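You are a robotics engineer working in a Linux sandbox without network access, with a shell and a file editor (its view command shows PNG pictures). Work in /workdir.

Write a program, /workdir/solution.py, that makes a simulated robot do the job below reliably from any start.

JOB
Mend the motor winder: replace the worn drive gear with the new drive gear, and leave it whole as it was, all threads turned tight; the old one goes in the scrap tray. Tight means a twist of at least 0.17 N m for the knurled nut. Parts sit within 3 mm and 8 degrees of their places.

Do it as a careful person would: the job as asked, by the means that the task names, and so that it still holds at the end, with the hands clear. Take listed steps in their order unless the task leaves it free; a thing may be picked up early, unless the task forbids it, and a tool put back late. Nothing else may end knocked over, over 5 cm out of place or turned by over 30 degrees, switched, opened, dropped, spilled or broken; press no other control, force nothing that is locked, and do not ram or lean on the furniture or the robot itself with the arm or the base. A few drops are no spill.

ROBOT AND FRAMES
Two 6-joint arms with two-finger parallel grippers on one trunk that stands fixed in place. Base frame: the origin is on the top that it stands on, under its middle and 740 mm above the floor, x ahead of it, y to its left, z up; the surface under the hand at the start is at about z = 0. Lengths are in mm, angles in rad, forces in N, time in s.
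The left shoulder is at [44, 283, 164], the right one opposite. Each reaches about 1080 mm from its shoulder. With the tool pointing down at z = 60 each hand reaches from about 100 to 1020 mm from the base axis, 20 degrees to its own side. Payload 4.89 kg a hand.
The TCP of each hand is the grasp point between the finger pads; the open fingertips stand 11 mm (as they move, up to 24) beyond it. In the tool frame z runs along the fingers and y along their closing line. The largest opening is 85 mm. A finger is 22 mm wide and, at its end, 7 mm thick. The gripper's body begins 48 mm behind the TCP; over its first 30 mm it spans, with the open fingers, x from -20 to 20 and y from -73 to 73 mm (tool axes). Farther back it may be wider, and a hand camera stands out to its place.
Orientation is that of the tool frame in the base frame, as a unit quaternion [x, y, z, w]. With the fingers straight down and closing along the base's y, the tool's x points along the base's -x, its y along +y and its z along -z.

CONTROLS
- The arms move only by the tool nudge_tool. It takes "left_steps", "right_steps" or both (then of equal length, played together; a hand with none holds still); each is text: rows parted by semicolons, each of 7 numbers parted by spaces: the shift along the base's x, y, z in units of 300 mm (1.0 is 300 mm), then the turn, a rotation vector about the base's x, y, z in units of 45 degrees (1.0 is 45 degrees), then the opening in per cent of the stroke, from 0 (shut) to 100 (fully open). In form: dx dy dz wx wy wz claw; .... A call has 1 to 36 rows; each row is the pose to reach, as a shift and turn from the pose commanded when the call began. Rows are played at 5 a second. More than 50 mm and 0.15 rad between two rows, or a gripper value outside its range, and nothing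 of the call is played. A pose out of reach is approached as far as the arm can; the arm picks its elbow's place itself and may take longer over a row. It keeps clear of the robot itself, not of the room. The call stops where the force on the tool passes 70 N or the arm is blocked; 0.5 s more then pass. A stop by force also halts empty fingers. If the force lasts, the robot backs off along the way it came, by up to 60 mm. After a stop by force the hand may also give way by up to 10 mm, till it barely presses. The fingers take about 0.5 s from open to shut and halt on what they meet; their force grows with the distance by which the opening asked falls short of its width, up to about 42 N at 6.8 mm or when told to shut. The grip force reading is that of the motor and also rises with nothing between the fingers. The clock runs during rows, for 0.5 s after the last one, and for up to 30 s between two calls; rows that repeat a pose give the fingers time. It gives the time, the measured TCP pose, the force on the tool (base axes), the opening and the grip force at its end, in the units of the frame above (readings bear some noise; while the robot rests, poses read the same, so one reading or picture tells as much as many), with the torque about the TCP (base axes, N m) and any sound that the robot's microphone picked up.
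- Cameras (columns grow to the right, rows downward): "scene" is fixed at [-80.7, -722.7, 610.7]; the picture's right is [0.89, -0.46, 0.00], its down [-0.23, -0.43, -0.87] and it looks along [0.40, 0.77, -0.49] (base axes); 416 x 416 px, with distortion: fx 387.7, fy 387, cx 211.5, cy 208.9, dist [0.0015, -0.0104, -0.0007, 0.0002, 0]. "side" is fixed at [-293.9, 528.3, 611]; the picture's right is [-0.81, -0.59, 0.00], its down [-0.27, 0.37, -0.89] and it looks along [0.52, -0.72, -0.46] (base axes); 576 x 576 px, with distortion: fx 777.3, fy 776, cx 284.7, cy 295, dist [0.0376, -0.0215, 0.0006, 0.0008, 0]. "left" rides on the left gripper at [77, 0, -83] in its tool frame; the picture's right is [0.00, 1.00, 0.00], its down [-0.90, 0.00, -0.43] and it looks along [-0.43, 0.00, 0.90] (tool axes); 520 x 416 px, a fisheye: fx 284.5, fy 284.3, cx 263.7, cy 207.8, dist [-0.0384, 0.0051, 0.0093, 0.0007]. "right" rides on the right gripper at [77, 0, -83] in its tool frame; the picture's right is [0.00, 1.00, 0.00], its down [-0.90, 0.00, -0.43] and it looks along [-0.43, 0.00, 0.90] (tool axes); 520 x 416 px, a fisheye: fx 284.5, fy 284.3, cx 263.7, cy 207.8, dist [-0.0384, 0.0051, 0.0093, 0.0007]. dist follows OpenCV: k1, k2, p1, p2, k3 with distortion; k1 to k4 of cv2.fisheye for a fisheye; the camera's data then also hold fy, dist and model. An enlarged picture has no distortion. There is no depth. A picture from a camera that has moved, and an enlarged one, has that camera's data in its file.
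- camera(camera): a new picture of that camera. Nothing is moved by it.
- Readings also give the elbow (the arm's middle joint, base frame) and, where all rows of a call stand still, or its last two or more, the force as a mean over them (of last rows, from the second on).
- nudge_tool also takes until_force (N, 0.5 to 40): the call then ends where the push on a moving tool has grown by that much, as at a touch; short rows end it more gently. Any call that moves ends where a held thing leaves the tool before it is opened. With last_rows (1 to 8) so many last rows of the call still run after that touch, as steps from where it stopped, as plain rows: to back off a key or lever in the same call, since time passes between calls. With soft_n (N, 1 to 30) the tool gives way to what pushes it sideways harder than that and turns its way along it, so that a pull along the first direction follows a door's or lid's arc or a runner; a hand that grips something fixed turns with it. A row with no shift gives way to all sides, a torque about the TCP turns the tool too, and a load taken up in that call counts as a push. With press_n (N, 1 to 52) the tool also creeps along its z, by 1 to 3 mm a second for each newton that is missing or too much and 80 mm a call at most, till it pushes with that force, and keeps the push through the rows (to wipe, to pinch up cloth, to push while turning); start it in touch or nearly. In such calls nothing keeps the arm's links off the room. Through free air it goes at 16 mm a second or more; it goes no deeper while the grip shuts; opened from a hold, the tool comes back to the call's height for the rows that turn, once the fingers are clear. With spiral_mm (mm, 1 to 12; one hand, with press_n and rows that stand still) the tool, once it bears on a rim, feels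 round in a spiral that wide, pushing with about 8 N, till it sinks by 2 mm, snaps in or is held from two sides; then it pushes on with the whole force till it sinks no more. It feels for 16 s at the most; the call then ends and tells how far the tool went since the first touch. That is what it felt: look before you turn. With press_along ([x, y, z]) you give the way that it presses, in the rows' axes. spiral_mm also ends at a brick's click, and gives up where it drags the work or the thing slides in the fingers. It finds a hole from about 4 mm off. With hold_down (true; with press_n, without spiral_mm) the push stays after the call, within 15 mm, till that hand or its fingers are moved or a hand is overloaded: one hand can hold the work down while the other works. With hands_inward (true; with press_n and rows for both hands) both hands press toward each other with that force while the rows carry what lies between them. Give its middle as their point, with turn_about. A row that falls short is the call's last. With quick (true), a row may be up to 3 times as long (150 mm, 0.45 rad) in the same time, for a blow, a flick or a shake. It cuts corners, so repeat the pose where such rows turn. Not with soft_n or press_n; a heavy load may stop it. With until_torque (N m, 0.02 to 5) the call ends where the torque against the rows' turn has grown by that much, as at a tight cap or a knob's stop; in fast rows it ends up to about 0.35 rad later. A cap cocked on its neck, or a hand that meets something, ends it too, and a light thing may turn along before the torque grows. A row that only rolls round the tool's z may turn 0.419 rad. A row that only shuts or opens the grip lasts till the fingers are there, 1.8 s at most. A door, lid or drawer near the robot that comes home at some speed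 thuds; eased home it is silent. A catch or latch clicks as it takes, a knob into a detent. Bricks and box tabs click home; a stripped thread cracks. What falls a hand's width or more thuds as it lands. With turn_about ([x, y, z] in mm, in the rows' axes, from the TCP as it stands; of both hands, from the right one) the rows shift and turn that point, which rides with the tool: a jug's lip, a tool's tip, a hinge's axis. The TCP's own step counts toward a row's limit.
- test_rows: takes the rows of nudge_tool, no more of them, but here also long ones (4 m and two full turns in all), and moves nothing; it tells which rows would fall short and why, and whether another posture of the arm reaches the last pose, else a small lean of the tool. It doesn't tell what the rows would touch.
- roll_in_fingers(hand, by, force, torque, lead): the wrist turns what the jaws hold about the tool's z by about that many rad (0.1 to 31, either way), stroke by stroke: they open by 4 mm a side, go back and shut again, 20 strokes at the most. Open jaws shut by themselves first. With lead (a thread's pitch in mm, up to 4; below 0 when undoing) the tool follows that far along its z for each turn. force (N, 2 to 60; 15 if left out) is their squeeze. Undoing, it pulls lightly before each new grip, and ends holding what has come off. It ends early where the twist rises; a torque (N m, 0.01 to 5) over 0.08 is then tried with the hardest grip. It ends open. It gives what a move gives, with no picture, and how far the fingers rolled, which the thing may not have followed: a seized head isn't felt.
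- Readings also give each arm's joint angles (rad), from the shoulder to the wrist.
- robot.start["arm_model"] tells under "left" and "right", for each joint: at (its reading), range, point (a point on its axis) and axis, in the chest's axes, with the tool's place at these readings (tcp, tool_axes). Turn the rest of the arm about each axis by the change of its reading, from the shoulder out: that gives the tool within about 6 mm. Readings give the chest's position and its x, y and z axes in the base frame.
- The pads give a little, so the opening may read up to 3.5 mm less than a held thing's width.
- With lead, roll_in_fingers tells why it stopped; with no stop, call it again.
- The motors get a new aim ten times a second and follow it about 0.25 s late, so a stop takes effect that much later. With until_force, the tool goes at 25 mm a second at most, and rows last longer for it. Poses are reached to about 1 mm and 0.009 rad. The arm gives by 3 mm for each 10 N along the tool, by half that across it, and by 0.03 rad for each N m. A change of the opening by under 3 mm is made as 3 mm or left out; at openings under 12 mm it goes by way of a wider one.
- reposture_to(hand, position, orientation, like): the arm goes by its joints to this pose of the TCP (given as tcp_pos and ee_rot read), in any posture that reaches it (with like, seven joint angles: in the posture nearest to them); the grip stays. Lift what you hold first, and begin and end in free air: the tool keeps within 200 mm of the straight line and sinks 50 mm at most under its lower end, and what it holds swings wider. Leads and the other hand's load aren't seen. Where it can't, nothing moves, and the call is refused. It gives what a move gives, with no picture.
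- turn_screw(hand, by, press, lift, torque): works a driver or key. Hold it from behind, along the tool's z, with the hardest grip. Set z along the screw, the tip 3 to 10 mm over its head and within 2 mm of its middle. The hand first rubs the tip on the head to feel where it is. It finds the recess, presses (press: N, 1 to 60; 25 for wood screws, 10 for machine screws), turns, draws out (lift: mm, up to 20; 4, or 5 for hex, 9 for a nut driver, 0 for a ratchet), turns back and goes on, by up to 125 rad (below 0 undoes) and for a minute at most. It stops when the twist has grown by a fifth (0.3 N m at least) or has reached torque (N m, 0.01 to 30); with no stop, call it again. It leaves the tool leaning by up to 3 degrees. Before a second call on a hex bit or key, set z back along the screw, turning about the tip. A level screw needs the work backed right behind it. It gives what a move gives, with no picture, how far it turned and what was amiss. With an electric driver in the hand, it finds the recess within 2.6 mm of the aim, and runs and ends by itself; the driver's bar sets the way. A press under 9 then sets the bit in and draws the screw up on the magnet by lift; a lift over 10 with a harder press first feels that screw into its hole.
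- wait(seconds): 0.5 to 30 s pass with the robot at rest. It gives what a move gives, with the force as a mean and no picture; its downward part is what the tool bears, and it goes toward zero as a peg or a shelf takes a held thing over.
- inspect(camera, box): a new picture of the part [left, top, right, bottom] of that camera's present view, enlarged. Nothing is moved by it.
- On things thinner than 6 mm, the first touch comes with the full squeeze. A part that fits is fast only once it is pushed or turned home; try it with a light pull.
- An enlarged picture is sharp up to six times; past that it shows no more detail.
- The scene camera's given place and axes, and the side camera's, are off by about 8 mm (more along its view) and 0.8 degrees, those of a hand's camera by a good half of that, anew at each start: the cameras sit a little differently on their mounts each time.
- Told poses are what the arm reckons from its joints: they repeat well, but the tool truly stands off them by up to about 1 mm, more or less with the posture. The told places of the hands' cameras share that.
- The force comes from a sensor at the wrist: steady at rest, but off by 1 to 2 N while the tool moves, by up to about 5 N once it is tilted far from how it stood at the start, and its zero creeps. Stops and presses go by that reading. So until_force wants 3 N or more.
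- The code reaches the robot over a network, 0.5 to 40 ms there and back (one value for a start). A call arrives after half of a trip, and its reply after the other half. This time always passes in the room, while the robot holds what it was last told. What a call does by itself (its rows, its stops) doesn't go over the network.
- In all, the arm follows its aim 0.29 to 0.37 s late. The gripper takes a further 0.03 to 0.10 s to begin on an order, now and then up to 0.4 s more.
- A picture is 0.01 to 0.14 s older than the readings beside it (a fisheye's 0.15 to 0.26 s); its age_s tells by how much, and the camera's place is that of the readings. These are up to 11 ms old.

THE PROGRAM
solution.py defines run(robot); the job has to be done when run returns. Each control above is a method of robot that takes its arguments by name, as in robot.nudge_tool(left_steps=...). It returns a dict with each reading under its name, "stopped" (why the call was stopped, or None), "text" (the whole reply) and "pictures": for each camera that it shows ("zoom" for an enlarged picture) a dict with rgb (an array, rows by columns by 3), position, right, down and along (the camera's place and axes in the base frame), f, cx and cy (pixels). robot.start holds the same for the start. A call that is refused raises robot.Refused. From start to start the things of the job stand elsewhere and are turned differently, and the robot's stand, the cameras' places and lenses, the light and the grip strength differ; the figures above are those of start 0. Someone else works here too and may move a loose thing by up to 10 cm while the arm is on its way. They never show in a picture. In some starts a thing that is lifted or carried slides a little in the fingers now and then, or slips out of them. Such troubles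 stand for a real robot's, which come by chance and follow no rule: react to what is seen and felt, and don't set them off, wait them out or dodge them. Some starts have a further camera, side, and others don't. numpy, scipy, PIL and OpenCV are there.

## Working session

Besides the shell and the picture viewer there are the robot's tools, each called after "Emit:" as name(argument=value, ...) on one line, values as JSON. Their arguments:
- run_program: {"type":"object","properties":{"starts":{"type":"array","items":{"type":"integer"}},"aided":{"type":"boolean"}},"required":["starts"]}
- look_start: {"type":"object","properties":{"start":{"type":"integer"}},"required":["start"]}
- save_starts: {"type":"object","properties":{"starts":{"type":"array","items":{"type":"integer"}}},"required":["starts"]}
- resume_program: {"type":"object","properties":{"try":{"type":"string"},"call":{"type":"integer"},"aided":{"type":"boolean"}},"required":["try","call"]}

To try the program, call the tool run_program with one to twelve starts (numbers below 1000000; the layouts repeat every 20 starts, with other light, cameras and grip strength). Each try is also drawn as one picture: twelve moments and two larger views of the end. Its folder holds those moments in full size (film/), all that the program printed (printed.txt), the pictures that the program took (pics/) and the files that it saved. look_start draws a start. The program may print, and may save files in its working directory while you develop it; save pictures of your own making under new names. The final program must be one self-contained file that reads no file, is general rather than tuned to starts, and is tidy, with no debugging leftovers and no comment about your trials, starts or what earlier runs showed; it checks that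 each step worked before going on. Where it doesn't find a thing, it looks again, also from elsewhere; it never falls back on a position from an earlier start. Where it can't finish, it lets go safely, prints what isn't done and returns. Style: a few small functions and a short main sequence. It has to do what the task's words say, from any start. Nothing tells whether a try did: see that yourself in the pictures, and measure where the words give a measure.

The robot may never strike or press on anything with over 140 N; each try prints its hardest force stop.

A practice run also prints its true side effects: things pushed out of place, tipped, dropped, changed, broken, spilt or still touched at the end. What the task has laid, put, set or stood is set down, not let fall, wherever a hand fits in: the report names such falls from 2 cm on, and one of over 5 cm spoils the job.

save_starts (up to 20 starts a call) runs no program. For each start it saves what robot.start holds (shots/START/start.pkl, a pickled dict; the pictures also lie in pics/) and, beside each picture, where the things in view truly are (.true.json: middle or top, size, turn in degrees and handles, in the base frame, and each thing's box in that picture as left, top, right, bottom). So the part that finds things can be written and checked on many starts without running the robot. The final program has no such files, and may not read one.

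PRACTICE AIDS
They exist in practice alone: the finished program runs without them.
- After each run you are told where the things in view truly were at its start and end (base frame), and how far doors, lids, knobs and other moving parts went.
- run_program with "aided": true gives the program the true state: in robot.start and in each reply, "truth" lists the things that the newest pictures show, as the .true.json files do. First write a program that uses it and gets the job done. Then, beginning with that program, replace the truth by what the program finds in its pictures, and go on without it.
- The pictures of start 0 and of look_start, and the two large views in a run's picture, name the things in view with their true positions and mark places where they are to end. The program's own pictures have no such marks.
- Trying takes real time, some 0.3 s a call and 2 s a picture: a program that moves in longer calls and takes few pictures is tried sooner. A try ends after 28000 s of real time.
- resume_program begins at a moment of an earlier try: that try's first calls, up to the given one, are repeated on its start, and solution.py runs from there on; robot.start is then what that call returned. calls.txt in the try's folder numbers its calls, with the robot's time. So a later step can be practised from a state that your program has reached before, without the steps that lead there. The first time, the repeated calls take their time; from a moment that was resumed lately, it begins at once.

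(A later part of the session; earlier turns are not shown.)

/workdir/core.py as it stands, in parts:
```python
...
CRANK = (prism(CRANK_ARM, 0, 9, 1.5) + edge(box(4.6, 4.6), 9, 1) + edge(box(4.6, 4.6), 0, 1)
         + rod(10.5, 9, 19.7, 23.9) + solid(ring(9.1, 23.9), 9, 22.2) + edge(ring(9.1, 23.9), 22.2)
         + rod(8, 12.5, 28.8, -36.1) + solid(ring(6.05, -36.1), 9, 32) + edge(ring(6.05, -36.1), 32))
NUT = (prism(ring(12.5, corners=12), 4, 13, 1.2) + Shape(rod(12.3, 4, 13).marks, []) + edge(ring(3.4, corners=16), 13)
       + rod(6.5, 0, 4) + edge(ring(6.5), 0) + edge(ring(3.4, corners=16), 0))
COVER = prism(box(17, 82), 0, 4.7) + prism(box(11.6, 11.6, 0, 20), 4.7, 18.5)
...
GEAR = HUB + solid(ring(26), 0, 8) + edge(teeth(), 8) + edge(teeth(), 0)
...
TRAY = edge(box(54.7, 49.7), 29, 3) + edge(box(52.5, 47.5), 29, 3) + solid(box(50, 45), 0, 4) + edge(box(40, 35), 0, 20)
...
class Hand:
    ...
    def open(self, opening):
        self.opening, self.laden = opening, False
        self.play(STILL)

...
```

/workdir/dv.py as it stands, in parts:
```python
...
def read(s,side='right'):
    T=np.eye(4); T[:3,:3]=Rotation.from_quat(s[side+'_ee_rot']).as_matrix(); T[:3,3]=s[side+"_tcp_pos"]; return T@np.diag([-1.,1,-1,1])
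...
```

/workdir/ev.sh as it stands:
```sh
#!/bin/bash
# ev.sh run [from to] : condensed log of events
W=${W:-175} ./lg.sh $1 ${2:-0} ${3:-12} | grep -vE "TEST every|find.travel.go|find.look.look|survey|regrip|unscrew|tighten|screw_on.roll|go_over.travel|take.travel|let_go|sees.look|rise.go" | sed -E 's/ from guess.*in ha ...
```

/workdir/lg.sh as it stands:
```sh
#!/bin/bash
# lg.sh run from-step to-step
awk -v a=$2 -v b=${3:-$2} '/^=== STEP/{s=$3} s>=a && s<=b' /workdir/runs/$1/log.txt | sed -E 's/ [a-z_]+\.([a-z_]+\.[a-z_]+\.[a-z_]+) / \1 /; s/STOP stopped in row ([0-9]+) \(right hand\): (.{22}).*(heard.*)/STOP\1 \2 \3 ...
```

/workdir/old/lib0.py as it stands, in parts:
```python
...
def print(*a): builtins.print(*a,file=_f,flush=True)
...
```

Emit:
run_program(starts=[124,126,127,128,129,130,131,132,133,134,135,136], aided=true)

```text
start 124: the program ran to its end; ended at 1993 s after 969 calls; force stops 0; side effects: winder gear old was dropped, not set down; picture: runs/021_start124/film.png
truly, at the start (base frame, mm): double gear middle [252.0, 70.0, 56.0], turned -90.0 degrees; new drive gear middle [362.0, 8.0, 22.0], turned 39.0 degrees; winder cover middle [252.0, 60.0, 76.0], turned -90.0 degrees; winder crank middle [247.0, 38.0, 104.0], turned 180.0 degrees; knurled nut middle [252.0, 132.0, 77.0], turned -90.0 degrees; knurled nut middle [252.0, -12.0, 77.0], turned -90.0 degrees; worn drive gear middle [252.0, 38.0, 77.0], turned -90.0 degrees; scrap tray top [290.0, 279.0, 4.0], turned -155.0 degrees; winder leaflet middle [581.0, 66.0, 133.0], turned -87.0 degrees
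truly, at the end (base frame, mm): double gear middle [252.0, 70.0, 56.0], turned -90.0 degrees; new drive gear middle [252.0, 38.0, 77.0], turned 90.0 degrees; winder cover middle [252.0, 60.0, 75.0], turned -90.0 degrees; winder crank middle [248.0, 38.0, 104.0], turned -180.0 degrees; knurled nut middle [252.0, 132.0, 77.0], turned -66.0 degrees; knurled nut middle [252.0, -12.0, 77.0], turned 31.0 degrees; worn drive gear middle [290.0, 279.0, 26.0], turned -85.0 degrees; scrap tray top [290.0, 279.0, 4.0], turned -155.0 degrees; winder leaflet middle [581.0, 66.0, 133.0], turned -87.0 degrees
truly, parts that move: winding hook turns from 0 (shut) to 360 (open) degrees: 0 at the start, 0 to 0 on the way, 0 at the end
Trying again: the part slipped out of the fingers.
Trying again: dropped on purpose.
Trying again: dropped on purpose.
Trying again: dropped on purpose.
Trying again: the fingers did not shut on the part.
Trying again: dropped on purpose.
Trying again: the left nut is not where it should be.
Trying again: dropped on purpose.
Trying again: the hand met something on its way down.
finished 969 1993.3

start 126: the program ran to its end; ended at 1309 s after 719 calls; force stops 0; side effects: none; picture: runs/021_start126/film.png
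truly, at the start (base frame, mm): double gear middle [202.0, -30.0, 56.0], turned -90.0 degrees; new drive gear middle [299.0, 51.0, 22.0], turned -146.0 degrees; winder cover middle [202.0, -40.0, 76.0], turned -90.0 degrees; winder crank middle [197.0, -62.0, 104.0], turned 180.0 degrees; knurled nut middle [202.0, 32.0, 77.0], turned -90.0 degrees; knurled nut middle [202.0, -112.0, 77.0], turned -90.0 degrees; worn drive gear middle [202.0, -62.0, 77.0], turned -90.0 degrees; scrap tray top [165.0, 161.0, 4.0], turned -68.0 degrees; winder leaflet middle [488.0, 52.0, 133.0], turned -88.0 degrees; clamp bar middle [407.0, -365.0, 16.0], turned 0.0 degrees; clamp bar middle [357.0, -365.0, 16.0], turned 0.0 degrees
truly, at the end (base frame, mm): double gear middle [202.0, -30.0, 56.0], turned -90.0 degrees; new drive gear middle [202.0, -62.0, 77.0], turned -90.0 degrees; winder cover middle [202.0, -39.0, 75.0], turned -90.0 degrees; winder crank middle [197.0, -62.0, 104.0], turned 180.0 degrees; knurled nut middle [202.0, 32.0, 77.0], turned -1.0 degrees; knurled nut middle [202.0, -112.0, 77.0], turned 30.0 degrees; worn drive gear middle [165.0, 161.0, 26.0], turned -90.0 degrees; scrap tray top [165.0, 161.0, 4.0], turned -68.0 degrees; winding hook middle [202.0, 2.0, 38.0], turned to 0.0 degrees (shut 0.0, open 360.0); winder leaflet middle [488.0, 52.0, 133.0], turned -88.0 degrees; scrap tray middle [165.0, 161.0, 15.0], turned -68.0 degrees
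truly, parts that move: winding hook turns from 0 (shut) to 360 (open) degrees: 0 at the start, 0 to 0 on the way, 0 at the end
Trying again: dropped on purpose.
Trying again: the right nut is not where it should be.
Trying again: the right nut is not where it should be.
Trying again: dropped on purpose.
Trying again: dropped on purpose.
Trying again: dropped on purpose.
finished 719 1308.9

start 127: the program ran to its end; ended at 782 s after 301 calls; force stops 0; side effects: none; picture: runs/021_start127/film.png
truly, at the start (base frame, mm): double gear middle [202.0, -30.0, 56.0], turned -90.0 degrees; new drive gear middle [266.0, -208.0, 22.0], turned -35.0 degrees; winder cover middle [202.0, -40.0, 76.0], turned -90.0 degrees; winder crank middle [197.0, -62.0, 104.0], turned 180.0 degrees; knurled nut middle [202.0, 32.0, 77.0], turned -90.0 degrees; knurled nut middle [202.0, -112.0, 77.0], turned -90.0 degrees; worn drive gear middle [202.0, -62.0, 77.0], turned -90.0 degrees; scrap tray top [251.0, 132.0, 4.0], turned -106.0 degrees; winder leaflet middle [427.0, 55.0, 133.0], turned -90.0 degrees; clamp bar middle [407.0, -365.0, 16.0], turned 0.0 degrees; clamp bar middle [357.0, -365.0, 16.0], turned 0.0 degrees
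truly, at the end (base frame, mm): double gear middle [202.0, -30.0, 56.0], turned -90.0 degrees; new drive gear middle [266.0, -208.0, 22.0], turned -35.0 degrees; winder cover middle [61.0, -70.0, 8.0], turned -95.0 degrees; winder crank middle [288.0, -130.0, 16.0], turned -150.0 degrees; knurled nut middle [139.0, 85.0, 7.0], turned 67.0 degrees; knurled nut middle [332.0, -192.0, 7.0], turned -53.0 degrees; worn drive gear middle [202.0, -62.0, 77.0], turned -90.0 degrees; scrap tray top [251.0, 132.0, 4.0], turned -106.0 degrees; winding hook middle [202.0, 2.0, 38.0], turned to 0.0 degrees (shut 0.0, open 360.0); scrap tray middle [251.0, 132.0, 15.0], turned -106.0 degrees; winder leaflet middle [427.0, 55.0, 133.0], turned -90.0 degrees; wing rib middle [242.0, -328.0, 18.0], turned -90.0 degrees; root rib middle [242.0, -355.0, 18.0], turned -90.0 degrees; wing rib middle [242.0, -382.0, 18.0], turned -90.0 degrees; root rib middle [242.0, -409.0, 18.0], turned -90.0 degrees; clamp bar middle [357.0, -365.0, 16.0], turned 0.0 degrees
truly, parts that move: winding hook turns from 0 (shut) to 360 (open) degrees: 0 at the start, 0 to 0 on the way, 0 at the end
Trying again: dropped on purpose.
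Trying again: the place is out of reach.
Trying again: the place is out of reach.
Trying again: the place is out of reach.
Trying again: the place is out of reach.
Trying again: the place is out of reach.
Trying again: the place is out of reach.
Trying again: the place is out of reach.
step 4 call 301 <run_path>.Trouble: the cover could not be brought to its place

start 128: the program ran to its end; ended at 1130 s after 625 calls; force stops 0; side effects: none; picture: runs/021_start128/film.png
truly, at the start (base frame, mm): double gear middle [202.0, -30.0, 56.0], turned -90.0 degrees; new drive gear middle [176.0, -184.0, 22.0], turned 102.0 degrees; winder cover middle [202.0, -40.0, 76.0], turned -90.0 degrees; winder crank middle [197.0, -62.0, 104.0], turned 180.0 degrees; knurled nut middle [202.0, 32.0, 77.0], turned -90.0 degrees; knurled nut middle [202.0, -112.0, 77.0], turned -90.0 degrees; worn drive gear middle [202.0, -62.0, 77.0], turned -90.0 degrees; scrap tray top [251.0, 173.0, 4.0], turned -129.0 degrees; winder leaflet middle [507.0, 53.0, 133.0], turned -88.0 degrees; clamp bar middle [407.0, -365.0, 16.0], turned 0.0 degrees; clamp bar middle [357.0, -365.0, 16.0], turned 0.0 degrees
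truly, at the end (base frame, mm): double gear middle [202.0, -30.0, 56.0], turned -92.0 degrees; new drive gear middle [202.0, -62.0, 77.0], turned 90.0 degrees; winder cover middle [202.0, -40.0, 75.0], turned -90.0 degrees; winder crank middle [198.0, -62.0, 104.0], turned 180.0 degrees; knurled nut middle [202.0, 32.0, 77.0], turned 143.0 degrees; knurled nut middle [202.0, -112.0, 77.0], turned -10.0 degrees; worn drive gear middle [250.0, 172.0, 26.0], turned 0.0 degrees; scrap tray top [251.0, 173.0, 4.0], turned -129.0 degrees; winder leaflet middle [507.0, 53.0, 133.0], turned -88.0 degrees; scrap tray middle [251.0, 173.0, 15.0], turned -129.0 degrees
truly, parts that move: winding hook turns from 0 (shut) to 360 (open) degrees: 0 at the start, 0 to 2.2 on the way, 2.2 at the end
Trying again: dropped on purpose.
Trying again: dropped on purpose.
Trying again: dropped on purpose.
Trying again: the right nut is not where it should be.
Trying again: dropped on purpose.
finished 625 1129.5

start 129: the program ran to its end; ended at 1325 s after 673 calls; force stops 0; side effects: none; picture: runs/021_start129/film.png
truly, at the start (base frame, mm): double gear middle [202.0, -30.0, 56.0], turned -90.0 degrees; new drive gear middle [346.0, 59.0, 22.0], turned -152.0 degrees; winder cover middle [202.0, -40.0, 76.0], turned -90.0 degrees; winder crank middle [197.0, -62.0, 104.0], turned 180.0 degrees; knurled nut middle [202.0, 32.0, 77.0], turned -90.0 degrees; knurled nut middle [202.0, -112.0, 77.0], turned -90.0 degrees; worn drive gear middle [202.0, -62.0, 77.0], turned -90.0 degrees; scrap tray top [210.0, 157.0, 4.0], turned -38.0 degrees; winder leaflet middle [527.0, 38.0, 133.0], turned -87.0 degrees; clamp bar middle [407.0, -365.0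, 16.0], turned 0.0 degrees; clamp bar middle [357.0, -365.0, 16.0], turned 0.0 degrees
truly, at the end (base frame, mm): double gear middle [202.0, -30.0, 56.0], turned -90.0 degrees; new drive gear middle [202.0, -62.0, 77.0], turned 0.0 degrees; winder cover middle [202.0, -40.0, 75.0], turned -90.0 degrees; winder crank middle [198.0, -62.0, 104.0], turned 180.0 degrees; knurled nut middle [202.0, 32.0, 77.0], turned 173.0 degrees; knurled nut middle [202.0, -112.0, 77.0], turned 173.0 degrees; worn drive gear middle [210.0, 157.0, 26.0], turned -90.0 degrees; scrap tray top [210.0, 157.0, 4.0], turned -38.0 degrees; winder leaflet middle [527.0, 38.0, 133.0], turned -87.0 degrees; scrap tray middle [210.0, 157.0, 15.0], turned -38.0 degrees
truly, parts that move: winding hook turns from 0 (shut) to 360 (open) degrees: 0 at the start, 0 to 0 on the way, 0 at the end
Trying again: dropped on purpose.
Trying again: dropped on purpose.
Trying again: the left nut is not where it should be.
Trying again: dropped on purpose.
finished 673 1324.9

start 130: the program ran to its end; ended at 1427 s after 691 calls; force stops 0; side effects: none; picture: runs/021_start130/film.png
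truly, at the start (base frame, mm): double gear middle [252.0, 70.0, 56.0], turned -90.0 degrees; new drive gear middle [221.0, -132.0, 22.0], turned -168.0 degrees; winder cover middle [252.0, 60.0, 76.0], turned -90.0 degrees; winder crank middle [247.0, 38.0, 104.0], turned 180.0 degrees; knurled nut middle [252.0, 132.0, 77.0], turned -90.0 degrees; knurled nut middle [252.0, -12.0, 77.0], turned -90.0 degrees; worn drive gear middle [252.0, 38.0, 77.0], turned -90.0 degrees; scrap tray top [297.0, 234.0, 4.0], turned 145.0 degrees; winder leaflet middle [510.0, 98.0, 133.0], turned -96.0 degrees; scrap tray middle [297.0, 234.0, 15.0], turned 145.0 degrees; wing rib middle [292.0, -228.0, 18.0], turned -90.0 degrees; clamp bar middle [407.0, -265.0, 16.0], turned 0.0 degrees; root rib middle [292.0, -255.0, 18.0], turned -90.0 degrees; clamp bar middle [457.0, -265.0, 16.0], turned 0.0 degrees
truly, at the end (base frame, mm): double gear middle [252.0, 70.0, 56.0], turned -89.0 degrees; new drive gear middle [252.0, 38.0, 77.0], turned 179.0 degrees; winder cover middle [252.0, 61.0, 75.0], turned -90.0 degrees; winder crank middle [248.0, 38.0, 104.0], turned 180.0 degrees; knurled nut middle [252.0, 132.0, 77.0], turned 118.0 degrees; knurled nut middle [252.0, -12.0, 77.0], turned 171.0 degrees; worn drive gear middle [297.0, 234.0, 26.0], turned -90.0 degrees; scrap tray top [297.0, 234.0, 4.0], turned 145.0 degrees; winder leaflet middle [510.0, 98.0, 133.0], turned -96.0 degrees
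truly, parts that move: winding hook turns from 0 (shut) to 360 (open) degrees: 0 at the start, 0 to 0 on the way, 0 at the end
Trying again: dropped on purpose.
Trying again: dropped on purpose.
Trying again: dropped on purpose.
finished 691 1427.3

start 131: the program ran to its end; ended at 1691 s after 831 calls; force stops 0; side effects: none; picture: runs/021_start131/film.png
truly, at the start (base frame, mm): double gear middle [202.0, -30.0, 56.0], turned -90.0 degrees; new drive gear middle [110.0, -11.0, 22.0], turned 138.0 degrees; winder cover middle [202.0, -40.0, 76.0], turned -90.0 degrees; winder crank middle [197.0, -62.0, 104.0], turned 180.0 degrees; knurled nut middle [202.0, 32.0, 77.0], turned -90.0 degrees; knurled nut middle [202.0, -112.0, 77.0], turned -90.0 degrees; worn drive gear middle [202.0, -62.0, 77.0], turned -90.0 degrees; scrap tray top [124.0, 154.0, 4.0], turned -81.0 degrees; winder leaflet middle [497.0, 81.0, 133.0], turned -89.0 degrees; clamp bar middle [407.0, -365.0, 16.0], turned 0.0 degrees; clamp bar middle [357.0, -365.0, 16.0], turned 0.0 degrees; wing rib middle [242.0, -328.0, 18.0], turned -90.0 degrees; root rib middle [242.0, -355.0, 18.0], turned -90.0 degrees; wing rib middle [242.0, -382.0, 18.0], turned -90.0 degrees
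truly, at the end (base frame, mm): double gear middle [202.0, -30.0, 56.0], turned -90.0 degrees; new drive gear middle [202.0, -62.0, 77.0], turned 90.0 degrees; winder cover middle [202.0, -40.0, 75.0], turned -90.0 degrees; winder crank middle [197.0, -62.0, 104.0], turned -180.0 degrees; knurled nut middle [202.0, -112.0, 77.0], turned -34.0 degrees; knurled nut middle [202.0, 32.0, 77.0], turned 87.0 degrees; worn drive gear middle [124.0, 154.0, 26.0], turned -90.0 degrees; scrap tray top [124.0, 154.0, 4.0], turned -81.0 degrees; winder leaflet middle [497.0, 81.0, 133.0], turned -89.0 degrees; scrap tray middle [124.0, 154.0, 15.0], turned -81.0 degrees
truly, parts that move: winding hook turns from 0 (shut) to 360 (open) degrees: 0 at the start, 0 to 0 on the way, 0 at the end
Trying again: dropped on purpose.
Trying again: dropped on purpose.
Trying again: dropped on purpose.
Trying again: dropped on purpose.
Trying again: the left nut is not where it should be.
Trying again: the left nut is not where it should be.
finished 831 1691.0

start 132: the program ran to its end; ended at 1560 s after 813 calls; force stops 0; side effects: none; picture: runs/021_start132/film.png
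truly, at the start (base frame, mm): double gear middle [202.0, -30.0, 56.0], turned -90.0 degrees; new drive gear middle [79.0, -72.0, 22.0], turned -157.0 degrees; winder cover middle [202.0, -40.0, 76.0], turned -90.0 degrees; winder crank middle [197.0, -62.0, 104.0], turned 180.0 degrees; knurled nut middle [202.0, 32.0, 77.0], turned -90.0 degrees; knurled nut middle [202.0, -112.0, 77.0], turned -90.0 degrees; worn drive gear middle [202.0, -62.0, 77.0], turned -90.0 degrees; scrap tray top [143.0, 125.0, 4.0], turned -68.0 degrees; winder leaflet middle [468.0, -45.0, 133.0], turned -95.0 degrees; clamp bar middle [407.0, -365.0, 16.0], turned 0.0 degrees; clamp bar middle [357.0, -365.0, 16.0], turned 0.0 degrees; wing rib middle [242.0, -328.0, 18.0], turned -90.0 degrees; root rib middle [242.0, -355.0, 18.0], turned -90.0 degrees; wing rib middle [242.0, -382.0, 18.0], turned -90.0 degrees; root rib middle [242.0, -409.0, 18.0], turned -90.0 degrees
truly, at the end (base frame, mm): double gear middle [202.0, -30.0, 56.0], turned -90.0 degrees; new drive gear middle [202.0, -62.0, 77.0], turned -179.0 degrees; winder cover middle [202.0, -40.0, 75.0], turned -90.0 degrees; winder crank middle [198.0, -62.0, 104.0], turned -180.0 degrees; knurled nut middle [202.0, -112.0, 77.0], turned 175.0 degrees; knurled nut middle [202.0, 32.0, 77.0], turned 88.0 degrees; worn drive gear middle [143.0, 125.0, 26.0], turned -90.0 degrees; scrap tray top [143.0, 125.0, 4.0], turned -68.0 degrees; winding hook middle [202.0, 2.0, 38.0], turned to 0.0 degrees (shut 0.0, open 360.0); winder leaflet middle [471.0, -46.0, 133.0], turned -95.0 degrees; scrap tray middle [143.0, 125.0, 15.0], turned -68.0 degrees
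truly, parts that move: winding hook turns from 0 (shut) to 360 (open) degrees: 0 at the start, 0 to 0 on the way, 0 at the end
Trying again: the cover is not where it should be.
Trying again: dropped on purpose.
Trying again: dropped on purpose.
Trying again: the left nut is not where it should be.
Trying again: the left nut is not where it should be.
Trying again: the left nut is not where it should be.
finished 813 1560.1

start 133: the program ran to its end; ended at 954 s after 545 calls; force stops 0; side effects: none; picture: runs/021_start133/film.png
truly, at the start (base frame, mm): double gear middle [252.0, 70.0, 56.0], turned -90.0 degrees; new drive gear middle [355.0, 223.0, 22.0], turned -169.0 degrees; winder cover middle [252.0, 60.0, 76.0], turned -90.0 degrees; winder crank middle [247.0, 38.0, 104.0], turned 180.0 degrees; knurled nut middle [252.0, 132.0, 77.0], turned -90.0 degrees; knurled nut middle [252.0, -12.0, 77.0], turned -90.0 degrees; worn drive gear middle [252.0, 38.0, 77.0], turned -90.0 degrees; scrap tray top [154.0, 146.0, 4.0], turned -102.0 degrees; winder leaflet middle [537.0, 68.0, 133.0], turned -89.0 degrees
truly, at the end (base frame, mm): double gear middle [252.0, 70.0, 56.0], turned -90.0 degrees; new drive gear middle [252.0, 38.0, 77.0], turned 180.0 degrees; winder cover middle [252.0, 61.0, 75.0], turned -90.0 degrees; winder crank middle [247.0, 38.0, 104.0], turned 180.0 degrees; knurled nut middle [252.0, 132.0, 77.0], turned 117.0 degrees; knurled nut middle [252.0, -12.0, 77.0], turned 123.0 degrees; worn drive gear middle [153.0, 148.0, 26.0], turned -89.0 degrees; scrap tray top [153.0, 149.0, 4.0], turned -100.0 degrees; winder leaflet middle [537.0, 68.0, 133.0], turned -89.0 degrees; scrap tray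 middle [153.0, 149.0, 15.0], turned -100.0 degrees
truly, parts that move: winding hook turns from 0 (shut) to 360 (open) degrees: 0 at the start, 0 to 0 on the way, 0 at the end
Trying again: dropped on purpose.
Trying again: dropped on purpose.
finished 545 954.0

start 134: the program ran to its end; ended at 1429 s after 612 calls; force stops 0; side effects: none; picture: runs/021_start134/film.png
truly, at the start (base frame, mm): double gear middle [202.0, -30.0, 56.0], turned -90.0 degrees; new drive gear middle [302.0, 54.0, 22.0], turned 56.0 degrees; winder cover middle [202.0, -40.0, 76.0], turned -90.0 degrees; winder crank middle [197.0, -62.0, 104.0], turned 180.0 degrees; knurled nut middle [202.0, 32.0, 77.0], turned -90.0 degrees; knurled nut middle [202.0, -112.0, 77.0], turned -90.0 degrees; worn drive gear middle [202.0, -62.0, 77.0], turned -90.0 degrees; scrap tray top [254.0, 181.0, 4.0], turned -69.0 degrees; winder leaflet middle [478.0, -28.0, 133.0], turned -96.0 degrees; scrap tray middle [254.0, 181.0, 15.0], turned -69.0 degrees; clamp bar middle [407.0, -365.0, 16.0], turned 0.0 degrees
truly, at the end (base frame, mm): double gear middle [202.0, -30.0, 56.0], turned -90.0 degrees; new drive gear middle [202.0, -62.0, 77.0], turned 90.0 degrees; winder cover middle [161.0, 108.0, 11.0], turned -112.0 degrees; winder crank middle [273.0, -205.0, 16.0], turned 120.0 degrees; knurled nut middle [273.0, -25.0, 7.0], turned 67.0 degrees; knurled nut middle [308.0, -132.0, 7.0], turned 15.0 degrees; worn drive gear middle [255.0, 182.0, 26.0], turned -46.0 degrees; scrap tray top [255.0, 182.0, 4.0], turned -69.0 degrees; winding hook middle [202.0, 2.0, 38.0], turned to 0.3 degrees (shut 0.0, open 360.0); scrap tray middle [255.0, 182.0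, 15.0], turned -69.0 degrees; winder leaflet middle [478.0, -28.0, 133.0], turned -96.0 degrees; water bottle middle [-210.0, 298.0, 237.0], turned -90.0 degrees
truly, parts that move: winding hook turns from 0 (shut) to 360 (open) degrees: 0 at the start, 0 to 0.3 on the way, 0.3 at the end
Trying again: dropped on purpose.
Trying again: dropped on purpose.
Trying again: dropped on purpose.
Trying again: the cover is not where it should be.
Trying again: dropped on purpose.
Trying again: dropped on purpose.
Trying again: the part slipped out of the fingers.
Trying again: the place is out of reach.
Trying again: the place is out of reach.
Trying again: the place is out of reach.
Trying again: the place is out of reach.
Trying again: the place is out of reach.
Trying again: the place is out of reach.
Trying again: the place is out of reach.
step 7 call 612 <run_path>.Trouble: the cover could not be brought to its place

start 135: the program ran to its end; ended at 771 s after 294 calls; force stops 0; side effects: none; picture: runs/021_start135/film.png
truly, at the start (base frame, mm): double gear middle [252.0, -30.0, 56.0], turned -90.0 degrees; new drive gear middle [334.0, -229.0, 22.0], turned 173.0 degrees; winder cover middle [252.0, -40.0, 76.0], turned -90.0 degrees; winder crank middle [247.0, -62.0, 104.0], turned 180.0 degrees; knurled nut middle [252.0, 32.0, 77.0], turned -90.0 degrees; knurled nut middle [252.0, -112.0, 77.0], turned -90.0 degrees; worn drive gear middle [252.0, -62.0, 77.0], turned -90.0 degrees; scrap tray top [290.0, 120.0, 4.0], turned -7.0 degrees; clamp bar middle [457.0, -365.0, 16.0], turned 0.0 degrees; clamp bar middle [407.0, -365.0, 16.0], turned 0.0 degrees; winder leaflet middle [497.0, 19.0, 133.0], turned -95.0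 degrees; wing rib middle [292.0, -328.0, 18.0], turned -90.0 degrees; root rib middle [292.0, -355.0, 18.0], turned -90.0 degrees; wing rib middle [292.0, -382.0, 18.0], turned -90.0 degrees; root rib middle [292.0, -409.0, 18.0], turned -90.0 degrees; wing rib middle [292.0, -436.0, 18.0], turned -90.0 degrees
truly, at the end (base frame, mm): double gear middle [252.0, -30.0, 56.0], turned -90.0 degrees; new drive gear middle [334.0, -229.0, 22.0], turned 173.0 degrees; winder cover middle [196.0, 10.0, 9.0], turned -52.0 degrees; winder crank middle [141.0, -73.0, 16.0], turned 178.0 degrees; knurled nut middle [308.0, 228.0, 7.0], turned -23.0 degrees; knurled nut middle [260.0, -169.0, 7.0], turned 14.0 degrees; worn drive gear middle [252.0, -62.0, 77.0], turned -90.0 degrees; scrap tray top [290.0, 120.0, 4.0], turned -7.0 degrees; winding hook middle [252.0, 2.0, 38.0], turned to 0.0 degrees (shut 0.0, open 360.0); scrap tray middle [290.0, 120.0, 15.0], turned -7.0 degrees; winder leaflet middle [497.0, 19.0, 133.0], turned -95.0 degrees; wing rib middle [292.0, -328.0, 18.0], turned -90.0 degrees; root rib middle [292.0, -355.0, 18.0], turned -90.0 degrees
truly, parts that move: winding hook turns from 0 (shut) to 360 (open) degrees: 0 at the start, 0 to 0 on the way, 0 at the end
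Trying again: dropped on purpose.
Trying again: the place is out of reach.
Trying again: the place is out of reach.
Trying again: the place is out of reach.
Trying again: the place is out of reach.
Trying again: the place is out of reach.
Trying again: the place is out of reach.
Trying again: the place is out of reach.
step 4 call 294 <run_path>.Trouble: the cover could not be brought to its place

start 136: the program ran to its end; ended at 1631 s after 814 calls; force stops 0; side effects: none; picture: runs/021_start136/film.png
truly, at the start (base frame, mm): double gear middle [202.0, -30.0, 56.0], turned -90.0 degrees; new drive gear middle [107.0, -25.0, 22.0], turned 79.0 degrees; winder cover middle [202.0, -40.0, 76.0], turned -90.0 degrees; winder crank middle [197.0, -62.0, 104.0], turned 180.0 degrees; knurled nut middle [202.0, 32.0, 77.0], turned -90.0 degrees; knurled nut middle [202.0, -112.0, 77.0], turned -90.0 degrees; worn drive gear middle [202.0, -62.0, 77.0], turned -90.0 degrees; scrap tray top [160.0, 123.0, 4.0], turned -93.0 degrees; winder leaflet middle [485.0, 13.0, 133.0], turned -92.0 degrees; clamp bar middle [407.0, -365.0, 16.0], turned 0.0 degrees; clamp bar middle [357.0, -365.0, 16.0], turned 0.0 degrees
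truly, at the end (base frame, mm): double gear middle [202.0, -30.0, 56.0], turned -90.0 degrees; new drive gear middle [202.0, -62.0, 77.0], turned 90.0 degrees; winder cover middle [202.0, -40.0, 75.0], turned -90.0 degrees; winder crank middle [197.0, -62.0, 104.0], turned -180.0 degrees; knurled nut middle [202.0, 32.0, 77.0], turned -87.0 degrees; knurled nut middle [202.0, -112.0, 77.0], turned -56.0 degrees; worn drive gear middle [160.0, 123.0, 26.0], turned -90.0 degrees; scrap tray top [160.0, 123.0, 4.0], turned -93.0 degrees; winder leaflet middle [485.0, 13.0, 133.0], turned -92.0 degrees; scrap tray middle [160.0, 123.0, 15.0], turned -93.0 degrees
truly, parts that move: winding hook turns from 0 (shut) to 360 (open) degrees: 0 at the start, 0 to 0 on the way, 0 at the end
Trying again: dropped on purpose.
Trying again: dropped on purpose.
Trying again: dropped on purpose.
Trying again: the new gear is not where it should be.
Trying again: dropped on purpose.
Trying again: dropped on purpose.
Trying again: dropped on purpose.
finished 814 1631.3
```

```bash
cd /workdir; for s in 127:4 134:7 135:4; do echo $s; W=200 ./lg.sh 021_start${s%:*} ${s#*:} | grep -E "DROP|FOUND|CHOSE|PIC|STOP" | uniq | cut -c1-130 | awk '!a[substr($0,5)]++' | head -12; done; ./ev.sh 021_start124 5 5 | cut -c1-150; ./ev.sh 021_start124 11 11 | cut -c1-150
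```

```text
127:4
    CHOSE of 2 202.2 -20.0 97.1 y90.0 t(0.0 0.0) w 24.1 room 11.0 lean 0
189 sees.look.look PIC winder co [202,-40,76] y-90.0 t0 f66.0
    CHOSE of 2 202.2 -19.9 97.1 y90.0 t(0.0 0.0) w 24.1 room 11.0 lean 0
    DROP after row 1 of 3
207 find.look.look PIC winder co [61,-70,8] y-95.0 t171 f-14.0
216 places.survey.look PIC winder co [61,-70,8] y-95.0 t171 f-14.0
    FOUND cover [ 60.8 -70.1   8.8] tilt 171 cpu 229
    FOUND cover [ 60.9 -69.9   8.8] tilt 171 cpu 281
    FOUND cover [ 60.9 -69.8   8.9] tilt 171 cpu 332
    FOUND cover [ 61.1 -70.    9.2] tilt 171 cpu 382
    FOUND cover [ 60.9 -70.    9.1] tilt 171 cpu 431
    FOUND cover [ 60.9 -69.9   8.8] tilt 171 cpu 482
134:7
    CHOSE of 8 128.4 132.1 31.1 y60.2 t(0.0 -0.0) w 24.1 room 34.2 lean 0
503 sees.look.look PIC winder co [118,114,10] y-120.0 t0 f0.0
    CHOSE of 8 128.7 132.3 31.1 y60.2 t(-0.0 -0.0) w 24.1 room 34.4 lean 0
514 take.rise.go t1018 128.0 132.2 149.8 y60.3 t(0.2 0.3) F [-0.2,-0.5,-0.6] Tz -0.03 op 0.0  STOP3 the held thing left th
518 find.look.look PIC winder co [161,108,11] y-112.0 t167 f-14.0
527 places.survey.look PIC winder co [161,108,11] y-112.0 t167 f-14.0
    FOUND cover [161.2 107.7  11.5] tilt 167 cpu 518
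    FOUND cover [161.4 107.8  11.7] tilt 166 cpu 558
    FOUND cover [161.3 107.9  11.8] tilt 166 cpu 593
    FOUND cover [161.3 107.7  11.9] tilt 166 cpu 626
    FOUND cover [161.2 107.8  12.4] tilt 166 cpu 663
    FOUND cover [161.1 107.9  11.8] tilt 166 cpu 699
135:4
    CHOSE of 2 251.9 -19.8 97.1 y90.0 t(-0.0 -0.0) w 24.1 room 11.0 lean 0
182 sees.look.look PIC winder co [252,-40,76] y-90.0 t0 f66.0
    CHOSE of 2 252.1 -20.0 97.1 y89.9 t(-0.0 -0.0) w 24.1 room 11.0 lean 0
    DROP after row 1 of 4
200 find.look.look PIC winder co [196,10,9] y-52.0 t174 f-9.0
209 places.survey.look PIC winder co [196,10,9] y-52.0 t174 f-9.0
    FOUND cover [196.1  10.2   8. ] tilt 174 cpu 227
    FOUND cover [196.2  10.1   8.2] tilt 174 cpu 271
    FOUND cover [196.1  10.2   8. ] tilt 174 cpu 322
    FOUND cover [196.2  10.1   8.1] tilt 174 cpu 373
    FOUND cover [196.1  10.1   8.3] tilt 174 cpu 431
    FOUND cover [196.1  10.1   8.3] tilt 174 cpu 485
=== STEP 5 scrap worn gear after call 236 cpu 107
    CHOSE of 7 252.4 38.5 97.0 y90.0 t(0.0 -0.0) w 14 room 8.5 lean 0
    FIT GEAR 0.72 252.5 38.7 55.0 y0.0 t(0.0 0.0)  ih 0.9 -0.8 -94.9 y-89.7 t(0.2 -0.3)
    CHOSE of 7 252.5 38.7 97.0 y90.0 t(0.0 -0.0) w 14 room 8.5 lean 0
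244 take.approach.feel t450 252.0 39.6 147.5 y90.1 t(-0.0 -0.2) F[0.2,-0.6,0.0] Tz 0.0 op 28.1   
245 take.approach.feel t452 252.4 38.4 119.0 y90.1 t(-0.4 0.1) F[0.8,-0.9,0.1] Tz 0.02 op 28.1   
    FIT GEAR 0.65 252.3 38.7 55.0 y0.1 t(-0.0 0.0)  ih 0.7 0.3 -64.0 y-90.1 t(0.2 0.3)
248 take.approach.feel t456 252.4 38.0 110.7 y90.2 t(-0.0 -0.2) F[-0.1,-0.5,-0.1] Tz 0.01 op 28.1   
249 take.approach.feel t458 252.3 39.6 97.4 y90.2 t(-0.0 -0.2) F[1.3,-0.8,-0.7] Tz 0.02 op 28.1   
250 shut_on.shut.open t459 252.4 39.6 97.4 y90.2 t(-0.0 -0.2) F[0.8,-0.8,-0.3] Tz 0.01 op 14.0   
251 take.feel t462 252.6 39.3 120.4 y90.2 t(-0.0 -0.2) F[0.8,-1.0,-1.1] Tz -0.02 op 14.0   
    CHOSE of 35 290.0 279.2 46.0 y90.0 t(0.0 0.0) w 14 room 40.0 lean 0
    DROP after row 6 of 6
254 scrap.travel.go t465 290.2 278.7 150.3 y90.1 t(0.2 -0.0) F[1.4,-0.6,-0.4] Tz -0.02 op 44.7   heard: thud
255 scrap.travel.go t467 290.2 278.7 150.2 y90.1 t(0.2 -0.0) F[1.2,-0.3,-0.5] Tz -0.02 op 0.0   
    FIND worn gear last 290.0 277.7 107.8 y-0.0 t(-0.2 0.2)
    FOUND worn gear [303. 285.  25.] tilt 0 cpu 128
    CHOSE of 48 303.0 285.0 45.6 y56.1 t(0.1 -0.1) w 14 room 14.5 lean 0
    FIT GEAR 0.69 303.0 285.0 3.6 y11.1 t(0.1 0.0)  ih -0.9 0.5 -146.3 y-45.1 t(0.1 0.2)
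    CHOSE of 56 303.0 284.9 45.6 y89.8 t(0.0 -0.1) w 14 room 11.0 lean 0
273 take.approach.feel t511 303.1 284.8 95.8 y89.7 t(0.1 -0.2) F[0.0,-0.3,-0.9] Tz -0.02 op 28.1   
274 take.approach.feel t514 303.4 285.1 67.6 y90.1 t(-0.2 0.0) F[0.5,-0.7,-0.1] Tz 0.0 op 28.1   
    FIT GEAR 0.64 303.0 285.3 3.6 y-0.2 t(0.1 0.0)  ih 0.3 0.3 -64.1 y-90.3 t(0.2 -0.0)
277 take.approach.feel t517 303.4 284.8 59.6 y90.1 t(-0.2 0.0) F[-0.4,-0.4,-0.2] Tz 0.01 op 28.1   
278 take.approach.feel t520 302.5 286.0 45.1 y89.6 t(0.3 -0.3) F[-0.1,-0.8,0.0] Tz 0.04 op 28.1   
279 shut_on.shut.open t521 302.4 286.0 45.2 y89.6 t(0.3 -0.3) F[0.0,-0.4,0.4] Tz 0.02 op 14.0   
280 take.feel t523 302.5 285.7 68.3 y89.6 t(0.3 -0.3) F[0.2,-0.9,-0.7] Tz 0.0 op 14.0   
    CHOSE of 35 290.0 279.2 46.0 y90.0 t(0.0 0.0) w 14 room 40.0 lean 0
283 scrap.travel.go t525 289.8 279.5 149.7 y90.2 t(-0.2 0.0) F[0.8,-0.2,-0.2] Tz -0.02 op 14.0   
285 scrap.sits_well.look PIC worn driv [290,278,130] y-90.0 t0 f108.0; scrap tra [290,279,15] y-155.0 t0 f0.0
    FIT GEAR 0.54 290.1 278.8 108.3 y0.3 t(-0.5 0.1)  ih -0.6 -0.1 -41.6 y-89.7 t(-0.4 0.0)
    FIT TRAY 0.71 290.1 279.7 0.0 y25.5 t(-0.0 0.0)  ih 0.5 -0.3 -149.9 y-64.6 t(0.1 -0.1)
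288 set_down.travel.go t530 290.0 280.9 149.7 y90.0 t(-0.2 -0.0) F[1.3,-0.3,-0.3] Tz -0.01 op 14.0   
289 scrap.set_down.feel t535 290.1 280.2 56.5 y90.2 t(-0.2 0.0) F[0.8,-0.5,-0.1] Tz 0.01 op 14.0   
290 scrap.set_down.feel t537 290.4 280.6 45.4 y90.0 t(-0.2 -0.0) F[0.9,-0.6,-0.1] Tz 0.02 op 14.0  STOP8  
291 scrap.set_down.open t538 290.4 280.6 45.4 y90.0 t(-0.2 -0.0) F[0.8,-0.6,-0.1] Tz 0.02 op 25.5   
    FIT GEAR 0.72 290.6 279.3 4.0 y5.0 t(-0.0 0.0)  ih -0.1 -1.0 -145.9 y-85.0 t(0.1 -0.1)
    FIT TRAY 0.76 290.3 279.7 0.0 y25.4 t(-0.0 -0.0)  ih 0.2 -0.7 -150.0 y-64.6 t(0.1 -0.1)
=== STEP 11 check_tray  after call 962 cpu 627
963 check_tray.travel.go t1987 290.8 110.3 229.5 y89.8 t(-0.2 0.1) F[0.9,-2.0,-1.5] Tz -0.01 op 29.1   
    FIT TRAY 0.61 290.3 279.7 0.0 y25.4 t(-0.0 0.0)  ih 169.9 0.8 -228.9 y-64.6 t(0.2 -0.0)
966 check_tray.travel.go t1989 290.8 110.6 230.5 y90.0 t(0.2 -0.3) F[0.4,-1.6,-2.1] Tz -0.03 op 29.1   
    FIT GEAR 0.73 290.4 279.6 4.0 y5.1 t(0.0 0.0)  ih 168.3 -0.7 -227.0 y-84.9 t(-0.2 -0.3)
969 withdraw.travel.go t1993 265.1 9.3 400.3 y-0.1 t(-0.0 12.3) F[-0.1,-0.5,-2.2] Tz -0.05 op 29.1   
```

```bash
cd /workdir && cat > fails.py <<'E'
import sys,glob,re
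S=dict(NUT=.33,GEAR=.36,COVER=.5,CRANK=.45,TRAY=.36)
for d in sorted(glob.glob(f'runs/{sys.argv[1]}*')):
    L=open(d+'/log.txt').read().split('\n'); last=''
    for i,l in enumerate(L):
        if 'STEP' in l: step=l.split()[2]
        if l.startswith('    FIT'):
            w=l.split()
            if float(w[2])<S[w[1]]+float(sys.argv[2] if len(sys.argv)>2 else 0):
                p=L[i-1].split(' PIC '); prev=[x for x in L[:i-2] if x[:1].isdigit() and 'look' not in x and 'TEST' not in x][-1].split()[1]
                print(d[-3:],'s'+step,p[0].split()[0],prev[-22:],' '.join(w[1:9]),'|',p[1].replace('knurled n ','').replace(', ',',')[:80] if len(p)>1 else '')
E
python fails.py 021
```

```text
124 s9 622 et_down.let_go.rise.go NUT 0.09 352.0 -179.2 0.0 y-67.7 t(-0.0 -0.0) | [347,-187,7] y173.0 t180 f0.0; [252,-12,77] y31.0 t0 f71.0
124 s9 656 et_down.let_go.rise.go NUT 0.28 382.1 -100.3 0.0 y-16.1 t(-0.0 0.0) | [377,-103,12] y121.0 t90 f-5.0; [252,-12,77] y31.0 t0 f71.0
126 s2 130 ing.take.approach.feel NUT 0.15 253.7 -131.5 0.0 y25.6 t(0.0 0.0) | [202,32,77] y-90.0 t0 f71.0; [347,-157,7] y22.0 t0 f0.0
126 s2 170 ing.take.approach.feel NUT 0.30 346.9 -157.3 1.5 y20.7 t(3.3 -2.8) | [202,32,77] y-90.0 t0 f71.0; [347,-157,7] y22.0 t0 f0.0
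128 s8 411 take.go_over.travel.go NUT 0.10 304.7 0.1 0.0 y26.8 t(-0.0 0.0) | [320,71,7] y7.0 t0 f0.0; [313,4,7] y173.0 t0 f0.0
129 s6 314 fit.put_on.travel.go GEAR 0.19 206.2 -58.0 105.7 y-1.2 t(-0.4 1.3) | new drive [203,-61,129] y-110.0 t25 f95.0
129 s9 499 take.go_over.travel.go NUT 0.13 280.8 -11.2 0.0 y129.3 t(-0.0 -0.0) | [380,-84,7] y-42.0 t0 f0.0; [202,-112,77] y173.0 t0 f71.0
131 s8 462 et_down.let_go.rise.go NUT 0.11 308.4 18.6 0.0 y73.0 t(0.0 0.0) | [309,17,12] y179.0 t90 f-5.0; [217,-298,12] y-162.0 t90 f-5.0
131 s9 569 take.go_over.travel.go NUT 0.02 282.8 65.5 0.0 y21.5 t(0.0 -0.0) | [202,-112,77] y-34.0 t0 f71.0; [217,-298,12] y-162.0 t90 f-5.0
131 s9 625 ing.take.approach.feel NUT 0.32 201.7 -112.9 88.4 y25.9 t(0.0 178.5) | [202,-112,77] y-34.0 t0 f71.0; [217,-298,12] y-162.0 t90 f-5.0
132 s7 277 ing.take.approach.feel COVER 0.08 312.2 93.8 0.0 y-0.3 t(0.0 0.0) | winder co [277,12,10] y-90.0 t0 f0.0
132 s8 448 et_down.let_go.rise.go NUT 0.19 283.6 100.8 0.0 y42.9 t(-0.0 0.0) | [273,92,12] y-30.0 t90 f-5.0; [358,-124,13] y-174.0 t136 f-2.0
132 s9 555 take.go_over.travel.go NUT 0.07 308.7 211.6 0.0 y81.8 t(0.0 0.0) | [202,-112,77] y175.0 t0 f71.0; [358,-124,13] y-174.0 t136 f-2.0
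132 s9 624 ing.take.approach.feel NUT 0.27 269.9 87.6 -0.0 y-97.1 t(0.0 0.0) | [202,-112,77] y175.0 t0 f71.0; [271,87,7] y83.0 t180 f0.0
132 s9 671 ing.take.approach.feel NUT 0.29 360.7 239.4 -0.0 y8.8 t(0.0 -0.0) | [202,-112,77] y175.0 t0 f71.0; [360,242,7] y64.0 t180 f0.0
134 s4 287 ing.take.approach.feel COVER 0.11 159.9 70.1 0.0 y-31.0 t(-0.0 0.0) | winder co [100,119,10] y-116.0 t0 f0.0
136 s1 96 et_down.let_go.rise.go CRANK 0.08 337.6 -62.0 0.0 y61.0 t(-0.0 0.0) | winder cr [341,-57,12] y60.0 t171 f-10.0
136 s6 368 ing.take.approach.feel GEAR 0.12 111.1 -25.9 -0.0 y71.2 t(-0.0 -0.0) | new drive [81,-114,22] y71.0 t0 f0.0
136 s10 754 et_down.let_go.rise.go CRANK 0.11 308.8 -37.0 0.0 y83.5 t(0.0 0.0) | winder cr [310,0,16] y-96.0 t0 f0.0
```

```bash
cd /workdir && cat > seq.py <<'E'
import sys,glob,re
for d in sorted(glob.glob(f'runs/{sys.argv[1]}*')):
    L=open(d+'/log.txt').read().split('\n'); out=[]; ch=None; hot=False
    def flush():
        if hot: print(d[-3:],' '.join(out)[:420])
    for i,l in enumerate(L):
        w=l.split()
        if 'STEP' in l: flush(); out=[' '.join(w[3:6]).replace(' after','')+':']; hot=False
        elif 'DROP' in l: out.append('DROP'); hot=True
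        elif 'left th' in l and 'STOP' in l: out.append('SLIP'); hot=True
        elif 'FOUND' in l: out.append('F%s'%w[-3]); hot=True
        elif 'CHOSE' in l: ch='L%s/w%s'%(w[-1],w[-5].split('.')[0])
        elif 'shut.open' in l and ch and 'regrip' not in l: out.append('['+ch+' op'+l.split(' op ')[1].split()[0]+']'); ch=None
        elif 'approach' in l and 'STOP' in l: out.append('MET(%s)'%ch)
        elif 'set_down.open' in l: out.append('put(%s)'%l.split('t(')[1].split(')')[0].split()[1].split('.')[0])
        elif 'put_on.open' in l: out.append('ON')
    flush()
E
python seq.py 021
```

```text
124 park cover: [L0/w24 op23.9] SLIP F1 [L0/w24 op23.9] put(-0)
124 scrap worn gear: [L0/w14 op14.0] DROP F0 [L0/w14 op14.0] put(-0)
124 fit new gear: [L0/w14 op14.0] DROP F0 [L0/w14 op14.0] ON
124 fit right nut: [L0/w24 op23.9] DROP F180 [L150/w24 op0.0] F179 [L150/w24 op24.7] put(54) [L0/w24 op23.9] ON
124 fit left nut: [L0/w24 op23.9] DROP F163 [L170/w24 op23.1] put(55) F180 [L140/w24 op23.7] put(-29) F90 F90 [L100/w24 op23.1] put(-30) [L0/w24 op24.4] ON
124 fit crank: [L0/w19 op19.2] DROP F90 MET(L70/w78) F90 [L90/w78 op78.8] put(55) [L0/w19 op19.2] ON
126 park right nut: [L0/w24 op24.0] DROP F0 F4 F1 [L0/w24 op24.0] put(0)
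126 fit new gear: [L0/w14 op13.9] DROP F0 [L0/w14 op13.9] ON
126 fit right nut: [L0/w24 op24.7] DROP F90 [L90/w24 op23.3] put(-29) [L0/w24 op24.0] ON
126 fit left nut: [L0/w24 op24.0] DROP F180 [L150/w24 op24.5] put(55) [L0/w24 op25.2] ON
127 park cover: [L0/w24 op24.0] DROP F171 F171 F171 F171 F171 F171 F171 F171
128 park right nut: [L0/w24 op24.1] DROP F1 [L0/w24 op24.1] put(-0)
128 scrap worn gear: [L0/w14 op14.1] DROP F0 [L0/w14 op14.1] put(-0)
128 fit cover: [L0/w24 op24.1] DROP F0 [L0/w24 op24.1] ON
128 fit right nut: F0 [L0/w24 op24.1] ON
128 fit left nut: [L0/w24 op24.1] DROP F1 [L0/w24 op24.1] ON
129 fit new gear: [L0/w14 op14.0] DROP F8 [L0/w14 op14.0] put(-0) [L0/w14 op14.0] ON
129 fit cover: [L0/w24 op24.1] DROP F0 [L0/w24 op24.1] ON
129 fit left nut: F0 [L0/w24 op24.1] ON
129 fit crank: [L0/w19 op19.3] DROP F0 [L0/w19 op19.3] ON
130 park left nut: [L0/w24 op23.9] DROP F0 [L0/w24 op23.9] put(-0)
130 fit cover: [L0/w24 op23.9] DROP F0 [L0/w24 op23.9] ON
130 fit crank: [L0/w19 op19.4] DROP F90 [L70/w16 op16.0] put(-29) [L40/w19 op18.6] put(39) [L0/w19 op19.4] ON
131 park crank: [L0/w19 op19.2] DROP F90 [L100/w16 op16.1] put(55)
131 park left nut: [L0/w24 op24.1] DROP F3 [L20/w24 op24.1] put(20)
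131 park cover: [L0/w24 op24.1] DROP F0 [L0/w24 op24.1] put(-0)
131 fit right nut: [L0/w24 op24.1] DROP F179 [L150/w24 op24.5] put(55) F90 [L50/w24 op23.1] put(-30) [L0/w24 op24.1] ON
131 fit left nut: F178 F90 [L120/w24 op23.1] put(55) [L0/w24 op25.2] ON
132 fit cover: F0 [L0/w24 op24.1] DROP F0 [L0/w24 op24.1] ON
132 fit right nut: [L0/w24 op24.1] DROP F179 [L150/w24 op23.3] put(54) F90 [L50/w24 op23.3] put(-29) [L0/w24 op24.1] ON
132 fit left nut: F137 [L170/w24 op23.3] put(55) F180 [L160/w24 op24.1] put(-30) F180 [L150/w24 op24.8] put(55) [L0/w24 op24.8] ON
133 fit cover: [L0/w24 op23.9] DROP F0 [L0/w24 op23.9] ON
133 fit right nut: [L0/w24 op24.4] DROP F0 [L0/w24 op23.9] ON
134 park crank: [L0/w19 op19.1] DROP F0 [L10/w19 op20.5] put(10)
134 park right nut: [L0/w24 op23.9] DROP F1 [L0/w24 op23.9] put(0)
134 park cover: [L0/w24 op23.9] DROP F0 F0 [L0/w24 op23.9] put(-0)
134 scrap worn gear: [L0/w14 op14.0] DROP F122 [L90/w14 op14.0] put(-29) [L0/w14 op14.0] put(-0)
134 fit new gear: [L0/w14 op14.0] DROP F0 [L0/w14 op14.0] ON
134 fit cover: [L0/w24 op23.9] SLIP F167 F166 F166 F166 F166 F166 F167 F167
135 park cover: [L0/w24 op24.1] DROP F174 F174 F174 F174 F174 F174 F174 F174
136 park crank: [L0/w19 op19.1] DROP F171 [L160/w19 op19.1] put(-29) F171
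136 park right nut: [L0/w24 op24.1] DROP F0 [L0/w24 op24.1] put(0)
136 fit new gear: [L0/w14 op13.9] DROP F0 F0 [L0/w14 op13.9] ON
136 fit cover: [L0/w24 op24.1] DROP F0 [L0/w24 op24.1] ON
136 fit right nut: [L0/w24 op24.9] DROP F180 [L150/w24 op23.2] put(55) [L0/w24 op24.9] ON
136 fit left nut: [L0/w24 op24.1] DROP F0 [L0/w24 op25.2] ON
136 fit crank: [L160/w19 op19.1] put(55) F0 [L0/w19 op19.1] ON
```

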